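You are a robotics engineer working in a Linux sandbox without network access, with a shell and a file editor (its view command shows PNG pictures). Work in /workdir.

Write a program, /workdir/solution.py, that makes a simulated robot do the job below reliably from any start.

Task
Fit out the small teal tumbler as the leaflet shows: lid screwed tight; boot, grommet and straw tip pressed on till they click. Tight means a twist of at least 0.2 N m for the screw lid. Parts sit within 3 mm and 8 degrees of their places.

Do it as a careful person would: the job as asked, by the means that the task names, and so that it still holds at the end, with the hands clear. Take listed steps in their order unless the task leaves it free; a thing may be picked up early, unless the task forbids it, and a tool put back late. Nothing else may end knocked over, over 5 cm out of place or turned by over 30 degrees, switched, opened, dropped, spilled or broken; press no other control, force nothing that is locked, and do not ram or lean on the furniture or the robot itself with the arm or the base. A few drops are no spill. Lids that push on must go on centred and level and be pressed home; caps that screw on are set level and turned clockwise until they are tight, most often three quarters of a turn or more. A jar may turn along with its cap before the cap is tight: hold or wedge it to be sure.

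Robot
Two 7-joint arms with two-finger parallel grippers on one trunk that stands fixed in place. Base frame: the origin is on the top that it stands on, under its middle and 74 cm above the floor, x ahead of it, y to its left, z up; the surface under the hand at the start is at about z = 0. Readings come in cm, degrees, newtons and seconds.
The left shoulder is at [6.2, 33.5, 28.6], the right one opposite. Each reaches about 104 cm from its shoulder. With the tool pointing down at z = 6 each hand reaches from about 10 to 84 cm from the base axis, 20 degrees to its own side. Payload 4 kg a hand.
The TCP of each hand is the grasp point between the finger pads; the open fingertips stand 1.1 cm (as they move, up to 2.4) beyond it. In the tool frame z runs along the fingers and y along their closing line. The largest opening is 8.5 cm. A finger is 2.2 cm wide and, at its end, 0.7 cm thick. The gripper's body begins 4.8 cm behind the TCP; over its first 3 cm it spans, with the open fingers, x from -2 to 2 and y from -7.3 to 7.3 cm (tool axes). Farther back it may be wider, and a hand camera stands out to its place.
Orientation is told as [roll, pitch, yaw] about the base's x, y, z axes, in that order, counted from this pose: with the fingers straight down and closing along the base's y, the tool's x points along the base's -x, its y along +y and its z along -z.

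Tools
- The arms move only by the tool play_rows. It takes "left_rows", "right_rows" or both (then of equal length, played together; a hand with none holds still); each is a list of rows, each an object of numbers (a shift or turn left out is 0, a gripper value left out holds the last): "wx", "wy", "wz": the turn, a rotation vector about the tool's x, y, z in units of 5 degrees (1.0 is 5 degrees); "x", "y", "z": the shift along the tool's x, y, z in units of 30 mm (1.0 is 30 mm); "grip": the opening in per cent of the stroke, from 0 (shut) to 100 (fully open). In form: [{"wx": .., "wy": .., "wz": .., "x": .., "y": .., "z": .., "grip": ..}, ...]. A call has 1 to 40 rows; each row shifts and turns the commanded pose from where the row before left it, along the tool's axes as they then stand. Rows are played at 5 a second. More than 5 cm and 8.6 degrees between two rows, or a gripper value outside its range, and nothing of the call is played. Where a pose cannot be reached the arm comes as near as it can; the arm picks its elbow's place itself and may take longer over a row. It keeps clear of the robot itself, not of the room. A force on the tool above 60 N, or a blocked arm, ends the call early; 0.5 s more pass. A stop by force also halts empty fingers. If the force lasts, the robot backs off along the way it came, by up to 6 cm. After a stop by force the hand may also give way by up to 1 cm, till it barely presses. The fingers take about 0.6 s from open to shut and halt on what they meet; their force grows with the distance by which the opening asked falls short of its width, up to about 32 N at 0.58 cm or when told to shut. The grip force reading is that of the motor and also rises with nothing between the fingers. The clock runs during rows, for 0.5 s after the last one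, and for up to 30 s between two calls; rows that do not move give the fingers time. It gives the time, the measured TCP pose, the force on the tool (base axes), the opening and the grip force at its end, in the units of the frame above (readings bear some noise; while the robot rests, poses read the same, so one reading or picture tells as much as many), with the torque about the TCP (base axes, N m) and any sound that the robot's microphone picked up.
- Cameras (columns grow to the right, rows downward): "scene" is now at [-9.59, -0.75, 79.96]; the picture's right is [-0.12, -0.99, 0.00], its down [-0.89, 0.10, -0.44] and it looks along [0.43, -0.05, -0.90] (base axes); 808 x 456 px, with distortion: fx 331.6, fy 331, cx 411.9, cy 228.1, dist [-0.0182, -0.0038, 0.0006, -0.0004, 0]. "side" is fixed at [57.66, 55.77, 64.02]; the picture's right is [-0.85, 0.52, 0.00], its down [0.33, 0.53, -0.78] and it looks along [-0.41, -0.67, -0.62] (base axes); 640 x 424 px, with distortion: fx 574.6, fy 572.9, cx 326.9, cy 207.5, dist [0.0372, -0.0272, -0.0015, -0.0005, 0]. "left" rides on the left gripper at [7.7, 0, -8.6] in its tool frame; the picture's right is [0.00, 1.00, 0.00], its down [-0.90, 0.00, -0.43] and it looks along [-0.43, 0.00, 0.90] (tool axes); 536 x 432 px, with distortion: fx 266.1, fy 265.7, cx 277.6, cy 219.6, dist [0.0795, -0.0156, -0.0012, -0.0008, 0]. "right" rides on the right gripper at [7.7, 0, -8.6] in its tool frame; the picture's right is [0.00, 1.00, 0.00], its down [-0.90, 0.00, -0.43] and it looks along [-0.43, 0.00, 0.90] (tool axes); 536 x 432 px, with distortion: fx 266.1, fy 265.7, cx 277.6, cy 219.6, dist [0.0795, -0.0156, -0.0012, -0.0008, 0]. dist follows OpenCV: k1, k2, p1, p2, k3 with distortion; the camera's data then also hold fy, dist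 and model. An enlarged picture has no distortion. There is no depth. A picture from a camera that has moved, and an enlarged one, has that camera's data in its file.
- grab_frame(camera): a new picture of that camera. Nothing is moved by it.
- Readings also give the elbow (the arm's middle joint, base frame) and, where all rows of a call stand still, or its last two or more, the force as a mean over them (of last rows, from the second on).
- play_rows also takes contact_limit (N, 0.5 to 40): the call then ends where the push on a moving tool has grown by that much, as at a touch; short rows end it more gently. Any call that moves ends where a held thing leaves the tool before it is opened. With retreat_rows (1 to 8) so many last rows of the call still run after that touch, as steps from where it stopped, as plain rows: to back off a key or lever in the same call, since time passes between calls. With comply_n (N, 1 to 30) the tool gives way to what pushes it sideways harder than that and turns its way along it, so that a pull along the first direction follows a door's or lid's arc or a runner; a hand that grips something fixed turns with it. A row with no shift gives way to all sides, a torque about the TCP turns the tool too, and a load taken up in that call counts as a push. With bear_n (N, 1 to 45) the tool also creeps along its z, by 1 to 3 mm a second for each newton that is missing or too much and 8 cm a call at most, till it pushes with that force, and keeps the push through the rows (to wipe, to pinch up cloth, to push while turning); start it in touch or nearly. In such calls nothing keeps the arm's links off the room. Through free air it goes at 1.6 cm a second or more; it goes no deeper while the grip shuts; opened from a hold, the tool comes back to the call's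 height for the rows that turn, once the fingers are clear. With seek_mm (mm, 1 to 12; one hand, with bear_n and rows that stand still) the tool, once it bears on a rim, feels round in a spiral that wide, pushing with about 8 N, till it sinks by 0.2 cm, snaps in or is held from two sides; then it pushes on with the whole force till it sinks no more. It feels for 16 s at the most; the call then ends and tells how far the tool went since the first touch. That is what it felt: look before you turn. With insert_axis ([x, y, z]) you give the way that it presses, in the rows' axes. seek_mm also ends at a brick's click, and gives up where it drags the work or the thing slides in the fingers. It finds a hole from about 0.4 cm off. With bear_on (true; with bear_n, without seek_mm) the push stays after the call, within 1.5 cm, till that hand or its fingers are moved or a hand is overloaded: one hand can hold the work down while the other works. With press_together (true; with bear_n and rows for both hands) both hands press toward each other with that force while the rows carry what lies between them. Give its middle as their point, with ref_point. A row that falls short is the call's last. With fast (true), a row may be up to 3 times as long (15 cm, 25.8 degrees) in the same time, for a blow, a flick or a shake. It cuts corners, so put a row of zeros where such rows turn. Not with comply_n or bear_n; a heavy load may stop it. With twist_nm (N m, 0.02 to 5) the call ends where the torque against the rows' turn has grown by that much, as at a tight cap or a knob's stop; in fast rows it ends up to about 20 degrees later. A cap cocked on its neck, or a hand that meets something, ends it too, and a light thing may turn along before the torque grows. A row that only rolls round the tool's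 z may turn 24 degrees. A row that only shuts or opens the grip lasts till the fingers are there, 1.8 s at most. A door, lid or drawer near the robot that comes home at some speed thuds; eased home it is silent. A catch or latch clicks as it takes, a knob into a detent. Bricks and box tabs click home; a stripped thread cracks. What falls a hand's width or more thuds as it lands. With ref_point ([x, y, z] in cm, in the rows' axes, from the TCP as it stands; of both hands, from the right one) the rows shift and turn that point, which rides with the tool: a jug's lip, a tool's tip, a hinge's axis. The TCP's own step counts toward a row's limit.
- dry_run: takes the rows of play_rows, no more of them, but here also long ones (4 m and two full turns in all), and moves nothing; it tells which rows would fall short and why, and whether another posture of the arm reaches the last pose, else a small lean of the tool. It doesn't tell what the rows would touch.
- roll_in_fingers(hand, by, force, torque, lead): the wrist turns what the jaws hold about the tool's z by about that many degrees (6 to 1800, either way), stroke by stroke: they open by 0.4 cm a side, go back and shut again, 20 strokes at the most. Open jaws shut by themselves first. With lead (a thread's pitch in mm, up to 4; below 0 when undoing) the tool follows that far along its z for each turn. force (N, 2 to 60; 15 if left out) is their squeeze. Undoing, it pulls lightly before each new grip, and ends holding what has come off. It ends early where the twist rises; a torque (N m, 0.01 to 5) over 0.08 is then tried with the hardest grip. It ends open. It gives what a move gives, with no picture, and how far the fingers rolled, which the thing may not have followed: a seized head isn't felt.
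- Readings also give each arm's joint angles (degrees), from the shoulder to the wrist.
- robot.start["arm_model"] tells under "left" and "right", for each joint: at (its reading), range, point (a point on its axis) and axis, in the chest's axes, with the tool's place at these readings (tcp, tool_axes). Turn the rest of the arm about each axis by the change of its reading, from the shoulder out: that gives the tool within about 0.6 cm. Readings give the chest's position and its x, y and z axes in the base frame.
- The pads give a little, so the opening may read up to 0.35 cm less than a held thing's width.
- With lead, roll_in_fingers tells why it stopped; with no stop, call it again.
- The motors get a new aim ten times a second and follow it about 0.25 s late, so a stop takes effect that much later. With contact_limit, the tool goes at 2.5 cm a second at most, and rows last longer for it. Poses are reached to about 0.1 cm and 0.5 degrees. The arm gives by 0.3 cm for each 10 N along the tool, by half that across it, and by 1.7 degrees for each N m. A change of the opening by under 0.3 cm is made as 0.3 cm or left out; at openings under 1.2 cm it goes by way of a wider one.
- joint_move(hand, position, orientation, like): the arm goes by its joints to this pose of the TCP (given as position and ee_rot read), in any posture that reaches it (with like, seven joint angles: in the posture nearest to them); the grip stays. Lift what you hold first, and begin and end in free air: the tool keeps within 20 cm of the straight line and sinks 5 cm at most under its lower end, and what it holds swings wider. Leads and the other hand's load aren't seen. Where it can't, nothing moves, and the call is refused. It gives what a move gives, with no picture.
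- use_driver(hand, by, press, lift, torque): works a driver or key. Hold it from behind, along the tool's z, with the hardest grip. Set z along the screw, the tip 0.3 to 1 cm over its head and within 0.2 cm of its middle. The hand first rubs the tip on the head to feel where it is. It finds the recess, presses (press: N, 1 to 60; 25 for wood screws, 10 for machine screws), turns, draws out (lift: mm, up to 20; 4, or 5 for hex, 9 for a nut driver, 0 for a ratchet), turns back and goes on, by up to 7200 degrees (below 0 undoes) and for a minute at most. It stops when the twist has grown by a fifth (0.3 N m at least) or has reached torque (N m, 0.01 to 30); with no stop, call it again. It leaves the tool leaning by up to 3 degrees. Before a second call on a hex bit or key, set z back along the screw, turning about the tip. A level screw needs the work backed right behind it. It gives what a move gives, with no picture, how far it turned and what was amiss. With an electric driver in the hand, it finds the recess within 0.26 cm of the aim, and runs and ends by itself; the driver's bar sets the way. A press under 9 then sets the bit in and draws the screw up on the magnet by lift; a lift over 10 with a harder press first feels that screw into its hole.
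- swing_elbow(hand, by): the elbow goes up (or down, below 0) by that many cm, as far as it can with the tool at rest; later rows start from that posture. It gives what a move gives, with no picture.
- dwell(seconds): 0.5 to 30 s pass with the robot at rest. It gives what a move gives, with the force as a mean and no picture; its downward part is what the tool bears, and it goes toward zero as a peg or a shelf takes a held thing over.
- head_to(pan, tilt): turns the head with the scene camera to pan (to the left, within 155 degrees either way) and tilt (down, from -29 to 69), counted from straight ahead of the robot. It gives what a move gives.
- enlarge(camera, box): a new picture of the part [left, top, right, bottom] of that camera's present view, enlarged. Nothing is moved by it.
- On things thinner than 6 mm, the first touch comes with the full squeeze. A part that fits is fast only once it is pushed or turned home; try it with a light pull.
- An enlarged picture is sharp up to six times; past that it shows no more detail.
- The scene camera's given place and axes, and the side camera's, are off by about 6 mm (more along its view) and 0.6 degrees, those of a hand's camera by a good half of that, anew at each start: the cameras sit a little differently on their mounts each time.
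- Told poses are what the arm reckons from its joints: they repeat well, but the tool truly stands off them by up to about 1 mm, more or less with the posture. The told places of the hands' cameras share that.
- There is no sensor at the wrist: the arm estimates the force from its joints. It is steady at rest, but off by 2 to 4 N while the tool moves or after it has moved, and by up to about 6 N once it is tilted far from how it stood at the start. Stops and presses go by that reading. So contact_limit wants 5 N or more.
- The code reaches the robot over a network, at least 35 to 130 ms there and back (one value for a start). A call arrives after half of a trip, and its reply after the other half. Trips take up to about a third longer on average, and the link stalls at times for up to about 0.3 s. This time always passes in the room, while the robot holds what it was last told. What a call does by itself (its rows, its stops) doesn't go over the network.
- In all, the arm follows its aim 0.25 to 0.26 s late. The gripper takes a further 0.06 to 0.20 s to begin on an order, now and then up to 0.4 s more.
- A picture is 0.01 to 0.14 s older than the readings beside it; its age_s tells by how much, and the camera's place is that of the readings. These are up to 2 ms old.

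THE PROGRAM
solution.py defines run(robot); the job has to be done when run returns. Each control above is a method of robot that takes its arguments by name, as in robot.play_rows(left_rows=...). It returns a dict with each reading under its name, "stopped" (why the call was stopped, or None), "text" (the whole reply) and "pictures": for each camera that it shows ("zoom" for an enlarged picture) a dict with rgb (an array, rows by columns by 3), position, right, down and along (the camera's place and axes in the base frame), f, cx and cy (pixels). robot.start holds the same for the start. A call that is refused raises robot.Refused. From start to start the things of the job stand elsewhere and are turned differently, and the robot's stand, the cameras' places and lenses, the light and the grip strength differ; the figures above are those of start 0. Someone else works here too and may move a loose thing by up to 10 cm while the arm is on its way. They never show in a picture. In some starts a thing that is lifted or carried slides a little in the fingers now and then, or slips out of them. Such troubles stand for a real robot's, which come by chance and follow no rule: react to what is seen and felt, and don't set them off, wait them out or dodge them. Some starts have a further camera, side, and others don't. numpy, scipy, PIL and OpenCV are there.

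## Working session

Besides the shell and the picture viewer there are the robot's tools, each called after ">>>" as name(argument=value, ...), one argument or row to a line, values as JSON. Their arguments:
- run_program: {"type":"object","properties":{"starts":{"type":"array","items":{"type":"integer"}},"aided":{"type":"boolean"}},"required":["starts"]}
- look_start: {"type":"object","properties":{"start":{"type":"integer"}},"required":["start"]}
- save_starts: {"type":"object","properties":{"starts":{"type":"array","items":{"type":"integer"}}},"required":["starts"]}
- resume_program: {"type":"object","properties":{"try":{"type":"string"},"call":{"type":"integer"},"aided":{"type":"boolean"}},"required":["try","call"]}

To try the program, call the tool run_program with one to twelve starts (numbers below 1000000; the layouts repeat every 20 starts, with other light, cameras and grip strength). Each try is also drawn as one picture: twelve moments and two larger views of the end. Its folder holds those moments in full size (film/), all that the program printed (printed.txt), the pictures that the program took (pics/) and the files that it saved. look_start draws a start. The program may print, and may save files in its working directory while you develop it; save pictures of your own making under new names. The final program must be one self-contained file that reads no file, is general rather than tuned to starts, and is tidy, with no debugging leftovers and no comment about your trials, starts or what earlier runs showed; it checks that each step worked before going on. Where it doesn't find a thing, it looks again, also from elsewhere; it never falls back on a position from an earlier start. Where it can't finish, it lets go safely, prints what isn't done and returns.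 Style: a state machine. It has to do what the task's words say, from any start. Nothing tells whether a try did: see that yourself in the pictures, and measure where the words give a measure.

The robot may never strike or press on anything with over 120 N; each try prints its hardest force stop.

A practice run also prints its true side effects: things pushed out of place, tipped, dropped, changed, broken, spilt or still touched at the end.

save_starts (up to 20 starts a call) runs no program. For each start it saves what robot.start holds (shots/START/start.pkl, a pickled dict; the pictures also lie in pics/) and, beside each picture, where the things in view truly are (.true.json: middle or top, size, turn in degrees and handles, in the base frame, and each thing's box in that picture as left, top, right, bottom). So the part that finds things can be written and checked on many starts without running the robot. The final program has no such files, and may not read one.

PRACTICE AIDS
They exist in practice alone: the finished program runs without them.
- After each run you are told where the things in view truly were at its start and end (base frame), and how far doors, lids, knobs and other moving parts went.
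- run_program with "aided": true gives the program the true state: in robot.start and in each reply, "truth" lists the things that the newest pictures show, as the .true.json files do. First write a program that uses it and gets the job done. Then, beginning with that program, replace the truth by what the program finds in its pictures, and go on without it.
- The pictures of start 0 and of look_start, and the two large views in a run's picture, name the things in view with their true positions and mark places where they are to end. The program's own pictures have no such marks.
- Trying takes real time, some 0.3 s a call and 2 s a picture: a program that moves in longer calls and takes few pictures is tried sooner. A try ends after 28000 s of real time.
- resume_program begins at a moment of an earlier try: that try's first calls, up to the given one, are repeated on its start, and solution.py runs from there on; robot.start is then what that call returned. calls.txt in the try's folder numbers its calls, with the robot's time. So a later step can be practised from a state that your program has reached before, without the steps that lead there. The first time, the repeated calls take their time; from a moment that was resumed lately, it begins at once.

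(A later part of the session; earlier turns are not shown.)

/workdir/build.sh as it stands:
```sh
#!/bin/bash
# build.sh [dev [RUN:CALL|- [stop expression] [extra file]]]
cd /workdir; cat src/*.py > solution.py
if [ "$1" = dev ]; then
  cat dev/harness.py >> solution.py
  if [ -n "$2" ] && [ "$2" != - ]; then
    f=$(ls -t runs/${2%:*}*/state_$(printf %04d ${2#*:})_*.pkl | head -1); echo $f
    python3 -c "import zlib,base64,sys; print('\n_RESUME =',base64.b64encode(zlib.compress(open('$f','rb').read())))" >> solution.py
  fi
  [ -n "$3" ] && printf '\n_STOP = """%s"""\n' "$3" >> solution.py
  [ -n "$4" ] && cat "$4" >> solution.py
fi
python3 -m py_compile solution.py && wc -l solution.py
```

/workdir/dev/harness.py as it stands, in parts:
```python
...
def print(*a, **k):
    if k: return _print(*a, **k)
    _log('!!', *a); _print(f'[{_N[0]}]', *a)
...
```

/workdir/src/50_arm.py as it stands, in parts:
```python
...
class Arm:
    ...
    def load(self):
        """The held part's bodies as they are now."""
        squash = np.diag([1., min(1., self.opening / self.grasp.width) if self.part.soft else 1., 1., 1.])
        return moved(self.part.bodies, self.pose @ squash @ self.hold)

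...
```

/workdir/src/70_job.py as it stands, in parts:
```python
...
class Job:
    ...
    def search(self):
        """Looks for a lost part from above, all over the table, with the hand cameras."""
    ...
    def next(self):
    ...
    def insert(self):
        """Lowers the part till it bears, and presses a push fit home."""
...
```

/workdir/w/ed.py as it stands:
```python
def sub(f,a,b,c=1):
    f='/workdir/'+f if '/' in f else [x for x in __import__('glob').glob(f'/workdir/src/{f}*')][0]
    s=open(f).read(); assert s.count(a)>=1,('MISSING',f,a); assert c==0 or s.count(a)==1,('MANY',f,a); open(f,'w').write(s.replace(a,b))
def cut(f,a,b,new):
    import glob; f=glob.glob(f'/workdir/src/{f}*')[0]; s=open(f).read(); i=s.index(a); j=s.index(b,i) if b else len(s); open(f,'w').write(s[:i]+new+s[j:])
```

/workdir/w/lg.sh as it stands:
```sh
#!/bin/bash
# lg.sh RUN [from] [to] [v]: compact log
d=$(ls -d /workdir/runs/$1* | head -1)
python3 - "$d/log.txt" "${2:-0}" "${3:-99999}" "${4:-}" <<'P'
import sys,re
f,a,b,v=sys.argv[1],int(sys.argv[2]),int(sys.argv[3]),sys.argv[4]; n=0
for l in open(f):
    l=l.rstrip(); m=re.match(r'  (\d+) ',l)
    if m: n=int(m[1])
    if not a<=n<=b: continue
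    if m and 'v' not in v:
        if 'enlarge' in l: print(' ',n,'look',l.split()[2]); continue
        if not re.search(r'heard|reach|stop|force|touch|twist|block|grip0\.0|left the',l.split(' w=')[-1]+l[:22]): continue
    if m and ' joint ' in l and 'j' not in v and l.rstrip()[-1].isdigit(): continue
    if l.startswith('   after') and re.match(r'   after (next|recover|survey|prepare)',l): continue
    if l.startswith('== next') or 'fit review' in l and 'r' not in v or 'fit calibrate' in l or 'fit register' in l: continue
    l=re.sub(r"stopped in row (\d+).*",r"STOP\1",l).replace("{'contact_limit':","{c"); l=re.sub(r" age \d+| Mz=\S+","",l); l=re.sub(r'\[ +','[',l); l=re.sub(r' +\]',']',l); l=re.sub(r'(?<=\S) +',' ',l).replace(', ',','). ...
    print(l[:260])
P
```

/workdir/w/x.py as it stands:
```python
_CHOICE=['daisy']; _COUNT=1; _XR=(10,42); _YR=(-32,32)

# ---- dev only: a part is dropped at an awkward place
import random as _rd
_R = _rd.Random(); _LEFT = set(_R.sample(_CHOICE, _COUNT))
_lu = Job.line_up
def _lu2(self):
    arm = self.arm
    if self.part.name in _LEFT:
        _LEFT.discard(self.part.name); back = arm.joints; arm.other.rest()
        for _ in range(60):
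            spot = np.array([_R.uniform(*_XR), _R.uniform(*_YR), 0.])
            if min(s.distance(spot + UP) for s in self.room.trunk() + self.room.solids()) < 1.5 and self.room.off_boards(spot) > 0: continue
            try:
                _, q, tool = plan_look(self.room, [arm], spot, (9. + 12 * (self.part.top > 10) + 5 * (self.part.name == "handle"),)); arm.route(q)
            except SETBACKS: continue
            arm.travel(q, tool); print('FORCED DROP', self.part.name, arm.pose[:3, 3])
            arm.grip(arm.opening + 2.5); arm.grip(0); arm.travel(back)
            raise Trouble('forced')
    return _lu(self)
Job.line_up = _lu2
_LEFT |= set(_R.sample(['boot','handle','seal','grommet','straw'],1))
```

```bash
cd /workdir; cat > w/bias.py <<'E'
import glob,re,numpy as np,collections
R=collections.defaultdict(list)
for f in sorted(glob.glob('runs/04[4-9]*/log.txt')+glob.glob('runs/05*/log.txt')):
    L=open(f).read().split('\n'); seen=set()
    for i,l in enumerate(L):
        if l.startswith('== insert'):
            p=l.split()[2]
            if p in seen or p in('boot','tumbler','handle'): continue
            seen.add(p); calls=[m for m in L[i+1:i+5] if re.match(r'  \d+ [lr] n',m)]
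            if len(calls)<3: continue
            m=calls[2]; T=re.findall(r'T\[(.*?)\]',m)
            if len(T)<2: continue
            a,b=(np.array(eval(t))[:2] for t in T); yaw=np.radians(eval(re.search(r' r=(\[.*?\])',m)[1])[2]); d=a-b
            x=-np.array([np.cos(yaw),np.sin(yaw)]); y=np.array([-np.sin(yaw),np.cos(yaw)])
            nxt=next(k for k in L[i+1:] if k.startswith(('!!','== ')))
            pos=np.array(eval(re.search(r' p=(\[.*?\])',m)[1]))[:2]
            R[p].append((d@x,d@y,'catch' in nxt,m.split()[1]=='l',np.sign((a-pos)@y)*(d@y),f.split('/')[1]))
for p,v in R.items():
    a=np.array([r[:5] for r in v],float); print(p,len(v),'catch',int(a[:,2].sum()),'mean',a[:,[0,1,4]].mean(0).round(3),'sd',a[:,:2].std(0).round(3),'left',a[a[:,3]==1,:2].mean(0).round(2),int(a[:,3].sum()),'right',a[a[:,3]==0,:2].mean(0).round(2))
    print('   ',[(round(r[0],2),round(r[1],2),r[5][-3:]) for r in v if r[2]])
E
python3 w/bias.py 2>&1 | sed 's/np.float64//g' | cut -c1-400
```

```text
daisy 43 catch 0 mean [0.029 0.009 0.006] sd [0.076 0.072] left [0.03 0.01] 37 right [-0.   -0.02]
    []
tip 43 catch 0 mean [0.015 0.049 0.057] sd [0.144 0.146] left [0.02 0.04] 39 right [-0.03  0.1 ]
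    []
seal 47 catch 5 mean [ 0.084  0.013 -0.013] sd [0.054 0.052] left [0.09 0.  ] 9 right [0.08 0.02]
    [((0.1), (0.03), '495'), ((0.12), (-0.07), '531'), ((0.12), (-0.07), '591'), ((0.14), (0.04), '595'), ((0.1), (-0.0), '615')]
lid 46 catch 1 mean [ 0.029 -0.008  0.001] sd [0.062 0.068] left [ 0.01 -0.01] 12 right [ 0.04 -0.01]
    [((-0.03), (-0.1), '495')]
grommet 44 catch 0 mean [ 0.054 -0.006  0.005] sd [0.082 0.046] left [ 0.04 -0.01] 21 right [ 0.07 -0.  ]
    []
straw 40 catch 1 mean [ 0.07   0.016 -0.002] sd [0.136 0.06 ] left [-0.01  0.04] 8 right [0.09 0.01]
    [((-0.09), (0.05), '561')]
```

```bash
cd /workdir; cat > w/bias2.py <<'E'
import glob,re,numpy as np,collections,pickle,os
R=collections.defaultdict(list)
for f in sorted(glob.glob('runs/04[4-9]*/log.txt')+glob.glob('runs/05*/log.txt')):
    L=open(f).read().split('\n'); seen=set()
    for i,l in enumerate(L):
        if l.startswith('== insert'):
            p=l.split()[2]; n=int(re.search(r'\[(\d+)\]',l)[1])
            if p in seen or p not in('tumbler','handle'): continue
            seen.add(p); calls=[m for m in L[i+1:i+5] if re.match(r'  \d+ [lr] n',m)]
            v=os.path.dirname(f)+f'/view_{n:04d}.pkl'
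            if len(calls)<3 or not os.path.exists(v): continue
            D=pickle.load(open(v,'rb'))['truth']; m=calls[2]; T=re.findall(r'T\[(.*?)\]',m)
            if not T or 'silicone boot' not in D: continue
            a=np.array(eval(T[0]))[:2]; b=np.array(D['silicone boot']['centre'])[:2]
            if p=='handle':
                h=np.radians(D['ring handle']['yaw']); a=a-1.42*np.array([np.cos(h),np.sin(h)]); b=np.array(D['small teal tumbler']['centre'])[:2]
            yaw=np.radians(eval(re.search(r' r=(\[.*?\])',m)[1])[2]); d=a-b
            x=-np.array([np.cos(yaw),np.sin(yaw)]); y=np.array([-np.sin(yaw),np.cos(yaw)])
            nxt=next(k for k in L[i+1:] if k.startswith(('!!','== ')))
            R[p].append((d@x,d@y,'catch' in nxt,f.split('/')[1]))
for p,v in R.items():
    a=np.array([r[:3] for r in v],float); print(p,len(v),'catch',int(a[:,2].sum()),'mean',a[:,:2].mean(0).round(3),'sd',a[:,:2].std(0).round(3))
    print('   ',[(round(r[0],2),round(r[1],2),r[3][-3:]) for r in v if r[2]])
E
python3 w/bias2.py 2>&1 | sed 's/np.float64//g' | cut -c1-400; grep -h "catches" runs/049*/printed.txt runs/05[067]*/printed.txt | sed 's/\[[0-9]*\] //' | sort | uniq -c; bash w/lg.sh 054_start572 55 90 v | grep -v "joint\|enlarge" | cut -c1-190 | head -40
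```

```text
handle 46 catch 0 mean [-0.083 -0.017] sd [0.132 0.064]
    []
tumbler 47 catch 3 mean [-0.145  0.031] sd [0.124 0.062]
    [((-0.1), (-0.1), '531'), ((-0.12), (0.19), '544'), ((0.22), (-0.01), '572')]
      2 lid: it catches on the way in
      2 seal: it catches on the way in
      8 tumbler: it catches on the way in
  55 l n2 t=118.6 p=[42.3,4.22,22.09] r=[-26.6,-20.8,-79.8] F=[-1.4,-0.6,-0.7] w=7.33 T[38.5,0.2,13.9]/33
  56 l n8 t=120.8 p=[41.15,3.02,19.61] r=[-26.6,-20.8,-79.8] F=[-2.0,0.4,-0.4] w=7.33 T[38.5,0.2,13.9]/33 {c 8}
  57 l grip0.0 t=122.5 p=[41.17,3.02,19.63] r=[-26.6,-20.8,-79.8] F=[-1.9,0.5,-0.2] w=5.12 T[38.5,0.2,13.9]/33
  58 r grip7.3 t=123.6 p=[38.7,-0.77,14.24] r=[-49.2,56.6,-133.5] F=[-2.2,-1.0,4.7] w=7.33 T[38.5,0.2,13.8]/33
  59 r n5 t=125.2 p=[39.78,-6.32,16.41] r=[-49.0,56.6,-133.4] F=[-1.1,-1.3,5.3] w=7.33 T[38.5,0.2,13.8]/33
   after hand_over cpu 4.8: tumbler at [38.62 0.43 13.94] err [0.12 0.23 0.14] tilt 32.9/33
== line_up tumbler [59]
  64 l n2 t=137.1 p=[24.62,-0.82,20.04] r=[0.0,0.3,-120.1] F=[-0.2,-1.3,-1.9] w=5.12 T[24.6,-0.8,12.8]/1
     fit see_hold score 0.39 shown 0.95 step [0.31 0.15 0.01] [0.25 -0.9 -0.01]
     fit see_hold score 0.69 shown 0.97 step [-0.04 0. 0.48] [0.05 -1.28 0.01]
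     fit cup_shift score 0.70 shown 0.46 step [-0.01 0.19 -0.] [-0. 0. 0.]
     held tumbler at [24.6 -0.94 12.94] err [-0. -0.14 0.14] tilt 0.9/1 | top boot at [24.72 -0.62 1.27] err [0.12 0.08 -0.03] tilt 0.0/0
  66 l n3 t=138.6 p=[24.76,-0.34,17.22] r=[0.1,-0.1,-120.1] F=[-0.4,-1.0,-1.3] w=5.12 T[24.7,-0.4,10.0]/0
     fit cup_shift score 0.77 shown 0.52 step [-0.03 -0.04 -0.] [-0.01 -0. -0.]
     held tumbler at [24.72 -0.51 10.12] err [0.02 -0.01 0.12] tilt 1.3/0 | top boot at [24.7 -0.66 1.27] err [0.1 0.04 -0.03] tilt 0.0/0
   after line_up cpu 0.5: tumbler at [24.72 -0.51 10.12] err [0.02 -0.01 0.12] tilt 1.3/0
== insert tumbler [67]
  68 l n2 t=139.9 p=[24.74,-0.34,16.91] r=[0.1,-0.1,-120.1] F=[-0.6,-1.4,-1.6] w=5.12 T[24.7,-0.4,9.7]/0
  69 l n2 t=140.9 p=[24.78,-0.36,16.64] r=[0.1,-0.1,-120.1] F=[-1.0,-0.8,-1.5] w=5.12 T[24.7,-0.5,9.4]/0
  70 l n2 t=142.0 p=[24.79,-0.36,16.41] r=[0.1,-0.1,-120.1] F=[-1.1,-0.5,-1.3] w=5.12 T[24.7,-0.5,9.2]/0
  71 l n9 t=143.6 p=[24.78,-0.42,15.89] r=[0.1,-0.2,-120.1] F=[-1.5,-0.7,0.2] w=5.12 T[24.7,-0.5,8.7]/0 {c 6.0} STOP5
  72 l n6 t=145.0 p=[24.76,-0.41,15.87] r=[0.1,-0.1,-120.1] F=[-1.1,-1.1,0.4] w=5.12 T[24.7,-0.5,8.7]/0 {c 6.0} STOP4
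!! tumbler: it catches on the way in
  73 l n4 t=146.4 p=[24.87,-0.36,18.01] r=[-0.2,0.3,-120.1] F=[0.2,-1.5,-1.7] w=5.12 T[24.8,-0.4,10.8]/1
   after insert cpu 0.0: tumbler at [24.82 -0.46 10.91] err [0.02 -0.06 0.11] tilt 0.9/1
== line_up tumbler [73]
  76 l n2 t=153.7 p=[24.97,-0.83,20.54] r=[-0.1,-0.1,135.0] F=[-0.9,-1.3,-2.0] w=5.12 T[24.9,-0.8,13.3]/0
     fit see_hold score 0.64 shown 0.97 step [0.12 -0.04 -0.01] [0.18 1.45 0.01]
     fit see_hold score 0.59 shown 0.97 step [0.14 -0.04 -0.05] [0.2 1.41 0.06]
     fit see_hold score 0.39 shown 0.96 step [-0.3 0.14 0.41] [2.39 -22.23 -0.79]
     fit see_hold score 0.49 shown 0.97 step [-0.25 -0.16 0.75] [-3. 6.77 -2.68]
     fit see_hold score 0.16 shown 0.76 step [-0.89 0.04 -0.29] [-2.6 -15.73 5.1]
     fit see_hold score 0.46 shown 0.99 step [-0.73 -0.06 1.23] [-0.4 15.1 -0.8]
     fit cup_shift score 0.61 shown 0.28 step [0.17 0.03 -0.] [0. -0. 0.]
     held tumbler at [25.07 -0.87 13.44] err [0.17 -0.07 0.14] tilt 0.2/0 | top boot at [24.87 -0.63 1.27] err [0.17 -0.03 -0.03] tilt 0.0/0
  78 l n3 t=155.5 p=[24.75,-0.48,17.21] r=[-0.1,-0.1,135.0] F=[-0.2,-0.9,-1.4] w=5.12 T[24.7,-0.4,10.0]/0
     fit cup_shift score 0.90 shown 0.52 step [-0.05 0.04 -0.] [0. -0. 0.]
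     held tumbler at [24.85 -0.52 10.11] err [0.15 -0.12 0.11] tilt 0.2/0 | top boot at [24.82 -0.59 1.27] err [0.12 0.01 -0.03] tilt 0.0/0
   after line_up cpu 0.6: tumbler at [24.85 -0.52 10.11] err [0.15 -0.12 0.11] tilt 0.2/0
== insert tumbler [79]
```

```bash
cd /workdir; cat dev/drop.py; python3 - <<'E'
import sys; sys.path.insert(0,'/workdir/w')
from ed import sub
sub('70',"PECKS = [(0, 0), (.14, 0), (-.14, 0), (0, .14), (0, -.14)]","PECKS = [(0, 0), (-.14, 0), (.14, 0), (0, .14), (0, -.14)]")
E
(echo "_CHOICE=['tumbler','handle','seal','lid','grommet','straw','daisy','tip']; _COUNT=3"; cat dev/drop.py) > w/x.py; ./build.sh dev - "" w/x.py
```

```text
# ---- dev only: forced drops
import random as _rd
_R = _rd.Random(); _DROP = {}; _DROPPED = []
_PARTS = ['boot', 'tumbler', 'handle', 'seal', 'lid', 'grommet', 'straw', 'daisy', 'tip']
for _n in _R.sample(_CHOICE, _COUNT): _DROP[_n] = _R.choice([1, 2, 2, 3, 3, 4, 5])
_call2 = Link.call
def _c2(self, control, **kw):
    r = _call2(self, control, **kw); job = _J[0]
    arm = next((a for a in job.arms if a.part and a.part.name in _DROP), None)
    rows = arm and kw.get(arm.side + '_rows')
    if arm and job.state.name in ('PICK', 'LINE_UP') and (kw.get('hand') == arm.side or rows and 'grip' not in rows[0]):
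        name = arm.part.name; _DROP[name] -= 1
        if _DROP[name] <= 0:
            del _DROP[name]; print('FORCED DROP', name, arm.pose[:3, 3])
            _call2(self, 'play_rows', **{arm.side + '_rows': [{'grip': min(100., (arm.opening + 1.0) / STROKE * 100)}, {'x': 0.}, {'x': 0.}]})
            r = _call2(self, 'play_rows', **{arm.side + '_rows': [{'grip': 0.}]}); r['stopped'] = 'the held thing left the tool (forced)'
    return r
Link.call = _c2
2689 solution.py
```

>>> run_program(
  starts=[640,642,644,647,648,651,652,654,655,657],
  aided=true,
)

```text
start 640: the program ran to its end; ended at 811 s after 486 calls; force stops 0; side effects: none; picture: runs/058_start640/film.png
truly, at the start (base frame, cm): silicone boot middle [21.5, -1.5, 1.3], turned -82.0 degrees; ring handle middle [23.3, 15.6, 5.9], turned -69.0 degrees; seal ring middle [20.2, 25.0, 2.9], turned -69.0 degrees; drinking straw middle [32.9, -24.4, 9.1], turned -108.0 degrees; daisy topper middle [23.8, -16.8, 3.2], turned -108.0 degrees; small teal tumbler middle [35.5, 17.6, 4.6], turned -57.0 degrees; screw lid middle [32.1, -15.8, 2.8], turned -73.0 degrees; straw grommet middle [25.5, -11.6, 2.0], turned -108.0 degrees; straw tip middle [22.1, -22.1, 3.9], turned -108.0 degrees; tumbler leaflet middle [54.3, -0.3, 13.3], turned -91.0 degrees; cup parts board middle [27.6, 21.1, 4.6], turned -69.0 degrees; lid parts board middle [29.5, -18.6, 1.7], turned -108.0 degrees; mica tub middle [61.5, -62.0, 3.5], turned -74.0 degrees
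truly, at the end (base frame, cm): silicone boot middle [22.1, -1.7, 1.3], turned -123.0 degrees; ring handle middle [20.6, -2.0, 8.4], turned -166.0 degrees; seal ring middle [22.0, -1.6, 12.9], turned -99.0 degrees; drinking straw middle [22.0, -1.7, 10.1], turned -92.0 degrees; daisy topper middle [22.1, -1.7, 15.3], turned -48.0 degrees; small teal tumbler middle [22.1, -1.7, 6.8], turned -160.0 degrees; screw lid middle [22.1, -1.7, 12.9], turned 178.0 degrees; straw grommet middle [22.1, -1.7, 14.0], turned -156.0 degrees; straw tip middle [22.0, -1.7, 19.4], turned -101.0 degrees
[175] FORCED DROP lid [21.84 -1.72 20.28]
[177] lid: it slipped out of the fingers
[280] FORCED DROP grommet [22.05 -1.57 18.11]
[282] grommet: it slipped out of the fingers
[372] FORCED DROP daisy [ 23.31 -12.7   19.51]
[374] daisy: the left arm was stopped: the held thing left the tool (forced)
[486] The tumbler is fitted out.
cpu 134

start 642: the program ran to its end; ended at 867 s after 531 calls; force stops 0; side effects: none; picture: runs/058_start642/film.png
truly, at the start (base frame, cm): silicone boot middle [27.3, -13.4, 1.3], turned -86.0 degrees; ring handle middle [26.4, 9.2, 5.9], turned -98.0 degrees; seal ring middle [28.3, 19.0, 2.9], turned -98.0 degrees; drinking straw middle [39.5, -34.4, 9.1], turned -87.0 degrees; daisy topper middle [28.3, -30.6, 3.2], turned -87.0 degrees; small teal tumbler middle [40.0, 1.9, 4.6], turned -100.0 degrees; screw lid middle [36.7, -21.4, 2.8], turned -123.0 degrees; straw grommet middle [27.9, -25.1, 2.0], turned -87.0 degrees; straw tip middle [28.6, -36.1, 3.9], turned -87.0 degrees; tumbler leaflet middle [59.0, -11.0, 13.3], turned -90.0 degrees; lid parts board middle [34.2, -30.2, 1.7], turned -87.0 degrees;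 cup parts board middle [32.9, 12.0, 4.6], turned -98.0 degrees; mica tub middle [66.5, -72.0, 3.5], turned -74.0 degrees
truly, at the end (base frame, cm): silicone boot middle [27.6, -13.9, 1.3], turned -132.0 degrees; ring handle middle [26.2, -14.3, 8.4], turned -164.0 degrees; seal ring middle [27.6, -13.9, 12.9], turned -127.0 degrees; drinking straw middle [27.5, -13.9, 10.1], turned -11.0 degrees; daisy topper middle [27.6, -14.0, 15.3], turned -104.0 degrees; small teal tumbler middle [27.6, -13.9, 6.8], turned 144.0 degrees; screw lid middle [27.6, -13.9, 12.8], turned 89.0 degrees; straw grommet middle [27.6, -13.9, 14.0], turned -72.0 degrees; straw tip middle [27.6, -14.0, 19.4], turned -95.0 degrees
[144] FORCED DROP seal [ 28.44 -11.77  20.37]
[146] seal: the left arm was stopped: the held thing left the tool (forced)
[164] seal: it sits askew
[172] seal: it sits askew
[363] FORCED DROP straw [ 27.54 -13.86  37.14]
[365] straw: the right arm was stopped: the held thing left the tool (forced)
[451] FORCED DROP tip [ 28.74 -36.64  12.81]
[453] tip: the right arm was stopped: the held thing left the tool (forced)
[531] The tumbler is fitted out.
cpu 115

start 644: the program ran to its end; ended at 3102 s after 1046 calls; force stops 0; side effects: none; picture: runs/058_start644/film.png
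truly, at the start (base frame, cm): silicone boot middle [24.0, -10.6, 1.3], turned -70.0 degrees; ring handle middle [23.5, 5.2, 5.9], turned -87.0 degrees; seal ring middle [23.5, 15.1, 2.9], turned -87.0 degrees; drinking straw middle [34.9, -33.8, 9.1], turned -85.0 degrees; daisy topper middle [23.6, -30.3, 3.2], turned -85.0 degrees; small teal tumbler middle [32.6, 11.7, 4.6], turned -78.0 degrees; screw lid middle [31.8, -19.7, 2.4], turned 68.0 degrees; straw grommet middle [25.7, -19.9, 0.8], turned -159.0 degrees; straw tip middle [24.0, -35.8, 3.9], turned -85.0 degrees; tumbler leaflet middle [53.2, -10.1, 13.3], turned -91.0 degrees; mica tub middle [61.5, -72.0, 3.5], turned -74.0 degrees; lid parts board middle [29.6, -29.8, 1.7], turned -85.0 degrees; cup parts board middle [29.3, 9.1, 4.6], turned -87.0 degrees
truly, at the end (base frame, cm): silicone boot middle [24.2, -10.8, 1.3], turned -68.0 degrees; ring handle middle [23.6, -11.5, 9.7], turned -104.0 degrees; seal ring middle [23.5, 15.1, 2.9], turned -87.0 degrees; drinking straw middle [34.9, -33.8, 9.1], turned -85.0 degrees; daisy topper middle [23.6, -30.3, 3.2], turned -85.0 degrees; small teal tumbler middle [24.2, -10.8, 6.8], turned -134.0 degrees; screw lid middle [31.8, -19.7, 2.4], turned 68.0 degrees; straw grommet middle [25.7, -19.9, 0.8], turned -159.0 degrees; straw tip middle [24.0, -35.8, 3.9], turned -85.0 degrees
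[102] FORCED DROP handle [ 24.23 -10.68  19.12]
[104] handle: it slipped out of the fingers
[123] handle: it is not seen in its place
[126] handle: it is not seen in its place
[140] handle: it is not where it was seen
[280] handle: the handle is nowhere to be seen
[301] handle: it is not seen in its place
[304] handle: it is not seen in its place
[321] handle: it lies elsewhere
[330] handle: it is not where it was seen
[457] handle: the handle is nowhere to be seen
[478] handle: it is not seen in its place
[488] handle: it is not seen in its place
[505] handle: it is not where it was seen
[640] handle: the handle is nowhere to be seen
[662] handle: it is not seen in its place
[665] handle: it is not seen in its place
[680] handle: it is not where it was seen
[820] handle: the handle is nowhere to be seen
[840] handle: it is not seen in its place
[843] handle: it is not seen in its place
[857] handle: it is not where it was seen
[990] handle: the handle is nowhere to be seen
[1013] handle: it is not seen in its place
[1016] handle: it is not seen in its place
[1031] handle: it lies elsewhere
[1046] Not done: handle, seal, lid, grommet, straw, daisy, tip
cpu 1923

start 647: the program ran to its end; ended at 856 s after 509 calls; force stops 0; side effects: none; picture: runs/058_start647/film.png
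truly, at the start (base frame, cm): silicone boot middle [21.5, -4.1, 1.3], turned -84.0 degrees; ring handle middle [23.2, 8.9, 5.9], turned -87.0 degrees; seal ring middle [23.2, 18.9, 2.9], turned -87.0 degrees; drinking straw middle [34.7, -29.8, 9.1], turned -88.0 degrees; daisy topper middle [23.5, -25.7, 3.2], turned -88.0 degrees; small teal tumbler middle [32.5, 17.9, 4.6], turned -16.0 degrees; screw lid middle [31.5, -20.5, 2.8], turned 105.0 degrees; straw grommet middle [23.3, -20.2, 2.0], turned -88.0 degrees; straw tip middle [23.7, -31.2, 3.9], turned -88.0 degrees; cup parts board middle [29.0, 12.9, 4.6], turned -87.0 degrees; tumbler leaflet middle [54.3, -15.1, 13.3], turned -96.0 degrees; lid parts board middle [29.5, -25.4, 1.7], turned -88.0 degrees; mica tub middle [61.5, -67.0, 3.5], turned -75.0 degrees
truly, at the end (base frame, cm): silicone boot middle [21.8, -4.2, 1.3], turned -132.0 degrees; ring handle middle [20.4, -4.5, 8.4], turned -169.0 degrees; seal ring middle [21.7, -4.2, 12.9], turned -179.0 degrees; drinking straw middle [21.8, -4.2, 10.1], turned -57.0 degrees; daisy topper middle [21.8, -4.2, 15.3], turned -109.0 degrees; small teal tumbler middle [21.8, -4.2, 6.8], turned 11.0 degrees; screw lid middle [21.8, -4.2, 12.8], turned -32.0 degrees; straw grommet middle [21.8, -4.2, 14.0], turned -87.0 degrees; straw tip middle [21.7, -4.2, 19.4], turned -155.0 degrees
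[284] FORCED DROP grommet [21.5  -4.09 18.11]
[286] grommet: it slipped out of the fingers
[333] FORCED DROP straw [21.8  -4.31 37.09]
[335] straw: the right arm was stopped: the held thing left the tool (forced)
[384] daisy: it catches on the way in
[427] FORCED DROP tip [ 23.71 -31.1    9.81]
[429] tip: it slipped out of the fingers
[509] The tumbler is fitted out.
cpu 129

start 648: the program ran to its end; ended at 1111 s after 634 calls; force stops 0; side effects: none; picture: runs/058_start648/film.png
truly, at the start (base frame, cm): silicone boot middle [22.8, 0.7, 1.3], turned -91.0 degrees; ring handle middle [22.0, 18.0, 5.9], turned -97.0 degrees; seal ring middle [23.7, 27.8, 2.9], turned -97.0 degrees; drinking straw middle [31.3, -25.0, 9.1], turned -95.0 degrees; daisy topper middle [20.7, -19.6, 3.2], turned -95.0 degrees; small teal tumbler middle [37.3, 25.8, 4.6], turned -107.0 degrees; screw lid middle [33.7, -20.4, 2.8], turned 173.0 degrees; straw grommet middle [22.6, -9.8, 1.0], turned -62.0 degrees; straw tip middle [20.2, -25.1, 3.9], turned -95.0 degrees; tumbler leaflet middle [53.1, -4.5, 13.3], turned -88.0 degrees; cup parts board middle [28.4, 20.9, 4.6], turned -97.0 degrees; lid parts board middle [26.7, -20.1, 1.7], turned -95.0 degrees
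truly, at the end (base frame, cm): silicone boot middle [23.0, 1.2, 1.3], turned -140.0 degrees; ring handle middle [21.6, 0.8, 8.4], turned -166.0 degrees; seal ring middle [23.0, 1.2, 12.9], turned -100.0 degrees; drinking straw middle [22.9, 1.3, 10.1], turned -114.0 degrees; daisy topper middle [23.1, 1.2, 15.3], turned -106.0 degrees; small teal tumbler middle [23.0, 1.2, 6.8], turned 20.0 degrees; screw lid middle [23.0, 1.2, 12.8], turned 26.0 degrees; straw grommet middle [23.0, 1.2, 14.0], turned -40.0 degrees; straw tip middle [23.1, 1.2, 19.4], turned -150.0 degrees
[63] FORCED DROP tumbler [23.04  0.79 19.91]
[65] tumbler: it slipped out of the fingers
[173] lid: it has moved
[330] FORCED DROP grommet [26.38 -0.58 23.69]
[332] grommet: the left arm was stopped: the held thing left the tool (forced)
[367] grommet: the grommet is not seen in the fingers
[442] FORCED DROP straw [ 29.25 -11.87  31.89]
[444] straw: the left arm was stopped: the held thing left the tool (forced)
[634] The tumbler is fitted out.
cpu 159

start 651: the program ran to its end; ended at 1413 s after 724 calls; force stops 0; side effects: none; picture: runs/058_start651/film.png
truly, at the start (base frame, cm): silicone boot middle [23.2, -6.4, 1.3], turned -63.0 degrees; ring handle middle [24.9, 8.0, 5.9], turned -79.0 degrees; seal ring middle [23.6, 17.8, 2.9], turned -79.0 degrees; drinking straw middle [30.2, -31.5, 9.1], turned -100.0 degrees; daisy topper middle [20.1, -25.3, 3.2], turned -100.0 degrees; small teal tumbler middle [36.8, 21.1, 4.6], turned -108.0 degrees; screw lid middle [33.9, -19.6, 2.8], turned -175.0 degrees; straw grommet middle [24.1, -15.6, 0.9], turned -32.0 degrees; straw tip middle [19.2, -30.7, 3.9], turned -100.0 degrees; tumbler leaflet middle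 [56.6, -5.5, 13.3], turned -91.0 degrees; mica tub middle [61.5, -67.0, 3.5], turned -75.0 degrees; cup parts board middle [30.2, 12.7, 4.6], turned -79.0 degrees
truly, at the end (base frame, cm): silicone boot middle [23.6, -6.5, 1.3], turned -109.0 degrees; ring handle middle [22.3, -5.8, 8.4], turned 151.0 degrees; seal ring middle [23.6, -6.5, 12.9], turned -77.0 degrees; drinking straw middle [23.5, -6.5, 10.1], turned -57.0 degrees; daisy topper middle [23.7, -6.5, 15.3], turned -28.0 degrees; small teal tumbler middle [23.6, -6.5, 6.8], turned -134.0 degrees; screw lid middle [23.6, -6.5, 12.8], turned 122.0 degrees; straw grommet middle [23.6, -6.5, 14.0], turned -89.0 degrees; straw tip middle [23.7, -6.5, 19.3], turned -70.0 degrees
[101] FORCED DROP handle [11.85  3.62 26.62]
[103] handle: the left arm was stopped: the held thing left the tool (forced)
[120] handle: it is not where it was seen
[156] handle: the right arm was stopped: stopped (right hand): the held thing left the tool; the commanded pose is now the measured one
[205] handle: the right arm finds no free way
[207] handle: the right arm finds no free way
[209] handle: the right arm finds no free way
[211] handle: the right arm finds no free way
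[213] handle: the right arm finds no free way
[215] handle: the right arm finds no free way
[217] handle: the right arm finds no free way
[219] handle: the right arm finds no free way
[221] handle: the right arm finds no free way
[223] handle: the right arm finds no free way
[225] handle: the right arm finds no free way
[331] FORCED DROP lid [23.43 -6.36 20.3 ]
[333] lid: it slipped out of the fingers
[533] daisy: it is not where it was seen
[593] FORCED DROP daisy [ 22.2  -20.41  20.13]
[595] daisy: the left arm was stopped: the held thing left the tool (forced)
[724] The tumbler is fitted out.
cpu 500

start 652: the program ran to its end; ended at 991 s after 570 calls; force stops 0; side effects: none; picture: runs/058_start652/film.png
truly, at the start (base frame, cm): silicone boot middle [24.6, -0.7, 1.3], turned -91.0 degrees; ring handle middle [27.2, 12.4, 5.9], turned -65.0 degrees; seal ring middle [23.4, 21.6, 2.9], turned -65.0 degrees; drinking straw middle [29.2, -25.1, 9.1], turned -116.0 degrees; daisy topper middle [21.3, -16.2, 3.2], turned -116.0 degrees; small teal tumbler middle [35.5, 13.7, 4.6], turned -55.0 degrees; screw lid middle [35.2, -19.8, 2.8], turned -122.0 degrees; straw grommet middle [31.1, -9.8, 0.9], turned 31.0 degrees; straw tip middle [18.8, -21.1, 3.9], turned -116.0 degrees; tumbler leaflet middle [56.8, -0.9, 13.3], turned -91.0 degrees; lid parts board middle [26.7, -18.8, 1.7], turned -116.0 degrees; cup parts board middle [31.1, 18.3, 4.6], turned -65.0 degrees; mica tub middle [61.5, -62.0, 3.5], turned -74.0 degrees
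truly, at the end (base frame, cm): silicone boot middle [25.0, -0.9, 1.3], turned -134.0 degrees; ring handle middle [23.5, -1.3, 8.4], turned -164.0 degrees; seal ring middle [25.0, -0.9, 12.9], turned -87.0 degrees; drinking straw middle [24.9, -0.9, 10.1], turned -161.0 degrees; daisy topper middle [25.0, -0.9, 15.3], turned 15.0 degrees; small teal tumbler middle [25.0, -0.9, 6.8], turned -163.0 degrees; screw lid middle [25.0, -0.9, 12.8], turned 165.0 degrees; straw grommet middle [25.0, -0.9, 14.0], turned 8.0 degrees; straw tip middle [25.0, -0.8, 19.4], turned 137.0 degrees
[141] FORCED DROP seal [25.4  21.57  9.34]
[143] seal: it slipped out of the fingers
[262] lid: the handle is not in sight
[312] lid: it is not seen in its place
[420] FORCED DROP daisy [23.22 -9.2  23.  ]
[422] daisy: the left arm was stopped: the held thing left the tool (forced)
[490] FORCED DROP tip [ 22.69 -11.63  19.33]
[492] tip: the left arm was stopped: the held thing left the tool (forced)
[570] The tumbler is fitted out.
cpu 303

start 654: the program ran to its end; ended at 815 s after 489 calls; force stops 0; side effects: none; picture: runs/058_start654/film.png
truly, at the start (base frame, cm): silicone boot middle [17.1, 11.8, 1.3], turned -70.0 degrees; ring handle middle [18.1, 27.8, 5.9], turned -90.0 degrees; seal ring middle [18.6, 37.7, 2.9], turned -90.0 degrees; drinking straw middle [26.0, -14.2, 9.1], turned -106.0 degrees; daisy topper middle [16.7, -6.8, 3.2], turned -106.0 degrees; small teal tumbler middle [31.1, 26.4, 4.6], turned -61.0 degrees; screw lid middle [30.0, -8.8, 2.8], turned -33.0 degrees; straw grommet middle [18.2, -1.5, 2.0], turned -106.0 degrees; straw tip middle [15.1, -12.1, 3.9], turned -106.0 degrees; tumbler leaflet middle [50.3,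 10.3, 13.3], turned -88.0 degrees; mica tub middle [57.5, 65.0, 3.5], turned -104.0 degrees; lid parts board middle [22.4, -8.5, 1.7], turned -106.0 degrees; mica tub middle [55.5, 73.0, 3.5], turned -106.0 degrees; cup parts board middle [24.1, 31.4, 4.6], turned -90.0 degrees
truly, at the end (base frame, cm): silicone boot middle [17.3, 12.1, 1.3], turned -113.0 degrees; ring handle middle [16.0, 11.3, 8.4], turned -148.0 degrees; seal ring middle [17.2, 12.1, 12.9], turned 48.0 degrees; drinking straw middle [17.3, 12.1, 10.1], turned -21.0 degrees; daisy topper middle [17.3, 12.1, 15.3], turned -88.0 degrees; small teal tumbler middle [17.3, 12.1, 6.8], turned 17.0 degrees; screw lid middle [17.3, 12.1, 12.8], turned 179.0 degrees; straw grommet middle [17.3, 12.1, 14.0], turned -89.0 degrees; straw tip middle [17.3, 12.1, 19.4], turned -162.0 degrees
[152] FORCED DROP seal [20.97 29.93 37.43]
[154] seal: the right arm was stopped: the held thing left the tool (forced)
[307] FORCED DROP grommet [17.23 12.11 18.16]
[309] grommet: it slipped out of the fingers
[359] FORCED DROP straw [17.21 12.25 33.78]
[361] straw: it slipped out of the fingers
[489] The tumbler is fitted out.
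cpu 122

start 655: the program ran to its end; ended at 866 s after 507 calls; force stops 0; side effects: none; picture: runs/058_start655/film.png
truly, at the start (base frame, cm): silicone boot middle [23.5, 1.7, 1.3], turned -112.0 degrees; ring handle middle [26.7, 14.2, 5.9], turned -82.0 degrees; seal ring middle [25.8, 24.1, 2.9], turned -82.0 degrees; drinking straw middle [33.8, -23.5, 9.1], turned -94.0 degrees; daisy topper middle [23.2, -18.2, 3.2], turned -94.0 degrees; small teal tumbler middle [36.1, 19.7, 4.6], turned 91.0 degrees; screw lid middle [36.2, -11.9, 2.8], turned 176.0 degrees; straw grommet middle [22.9, -5.7, 0.8], turned 177.0 degrees; straw tip middle [22.8, -23.7, 3.9], turned -94.0 degrees; tumbler leaflet middle [56.0, -0.6, 13.3], turned -89.0 degrees; cup parts board middle [32.1, 18.7, 4.6], turned -82.0 degrees; lid parts board middle [29.2, -18.6, 1.7], turned -94.0 degrees
truly, at the end (base frame, cm): silicone boot middle [33.2, 3.0, 1.3], turned -128.0 degrees; ring handle middle [31.7, 2.8, 8.4], turned -167.0 degrees; seal ring middle [33.1, 3.0, 12.9], turned -143.0 degrees; drinking straw middle [33.2, 3.0, 10.1], turned -121.0 degrees; daisy topper middle [33.2, 3.0, 15.3], turned -45.0 degrees; small teal tumbler middle [33.2, 3.0, 6.8], turned 149.0 degrees; screw lid middle [33.2, 3.0, 12.8], turned 29.0 degrees; straw grommet middle [33.2, 3.0, 14.0], turned -26.0 degrees; straw tip middle [33.2, 3.0, 19.3], turned -84.0 degrees
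[286] FORCED DROP grommet [22.8  -5.58  7.41]
[288] grommet: it slipped out of the fingers
[418] FORCED DROP daisy [33.26  3.09 25.72]
[420] daisy: the left arm was stopped: the held thing left the tool (forced)
[506] The tumbler is fitted out.
cpu 123

start 657: the program ran to its end; ended at 942 s after 530 calls; force stops 0; side effects: none; picture: runs/058_start657/film.png
truly, at the start (base frame, cm): silicone boot middle [29.3, -2.1, 1.3], turned -122.0 degrees; ring handle middle [27.8, 13.0, 5.9], turned -82.0 degrees; seal ring middle [26.9, 22.9, 2.9], turned -82.0 degrees; drinking straw middle [40.0, -23.5, 9.1], turned -82.0 degrees; daisy topper middle [28.5, -20.6, 3.2], turned -82.0 degrees; small teal tumbler middle [42.6, 11.1, 4.6], turned 29.0 degrees; screw lid middle [35.3, -24.4, 2.8], turned -87.0 degrees; straw grommet middle [27.7, -15.1, 2.0], turned -82.0 degrees; straw tip middle [29.3, -26.0, 3.9], turned -82.0 degrees; tumbler leaflet middle [61.9, 1.8, 13.3], turned -90.0 degrees; cup parts board middle [33.3, 17.5, 4.6], turned -82.0 degrees; lid parts board middle [34.4, -19.7, 1.7], turned -82.0 degrees
truly, at the end (base frame, cm): silicone boot middle [29.8, -2.7, 1.3], turned -168.0 degrees; ring handle middle [28.4, -3.0, 8.4], turned -167.0 degrees; seal ring middle [29.8, -2.6, 12.9], turned -126.0 degrees; drinking straw middle [29.8, -2.6, 10.1], turned -70.0 degrees; daisy topper middle [29.8, -2.7, 15.3], turned -46.0 degrees; small teal tumbler middle [29.8, -2.7, 6.8], turned -145.0 degrees; screw lid middle [29.8, -2.7, 12.8], turned 135.0 degrees; straw grommet middle [29.8, -2.7, 14.0], turned -32.0 degrees; straw tip middle [29.8, -2.7, 19.3], turned -75.0 degrees
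[64] FORCED DROP tumbler [29.59 -2.05 19.97]
[66] tumbler: it slipped out of the fingers
[107] FORCED DROP handle [27.66 14.48 14.24]
[109] handle: it slipped out of the fingers
[200] FORCED DROP seal [28.67 21.8   9.28]
[202] seal: it slipped out of the fingers
[530] The tumbler is fitted out.
cpu 130
```

```bash
cd /workdir && ls && wc -l src/* && ls w | head -100 && ls -d tries/* 2>/dev/null | tail -5
```

```text
__pycache__
build.sh
dev
mont.py
pics
runs
shots
show.sh
solution.py
src
start0
w
    24 src/00_head.py
    90 src/10_geometry.py
   107 src/20_kinematics.py
   184 src/30_shapes.py
   219 src/40_vision.py
   196 src/42_things.py
   119 src/44_find.py
   321 src/46_room.py
   350 src/50_arm.py
   294 src/60_plans.py
   641 src/70_job.py
  2545 total
a.png
a1.py
a2.py
all.txt
b.png
bias.py
bias2.py
cal.pkl
cal.py
daisy.py
dm.py
e.py
e1.py
e2.py
e27.py
e28.py
e29.py
e3.py
e30.py
e31.py
e32.py
e33.py
e34.py
e35.py
e4.py
e5.py
ed.py
f1.py
f2.py
f3.py
f4.py
final_049.py
final_056.py
fm.py
grid.png
hues.pkl
k.py
lay.py
leaf.png
lg.sh
lint.py
m.png
m1.png
o1.txt
o2.txt
others.py
pm.py
r0.txt
r1.txt
r3.py
raw.py
reach.py
reach2.py
s1.py
s2.py
s3.py
s4.py
s5.py
s535.py
slides.py
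spots.py
src_before_027
src_before_032
src_before_040
src_before_044
src_before_051
src_before_055
st.py
stat.py
t1.py
t10.py
t11.py
t12.py
t13.py
t14.py
t15.py
t16.py
t17.py
t18.py
t19.py
t2.py
t20.py
t21.py
t22.py
t23.py
t24.py
t25.py
t26.py
t27.py
t28.py
t29.py
t3.py
t4.py
t5.py
t561.py
t6.py
t7.py
t8.py
t9.py
topview.py
```

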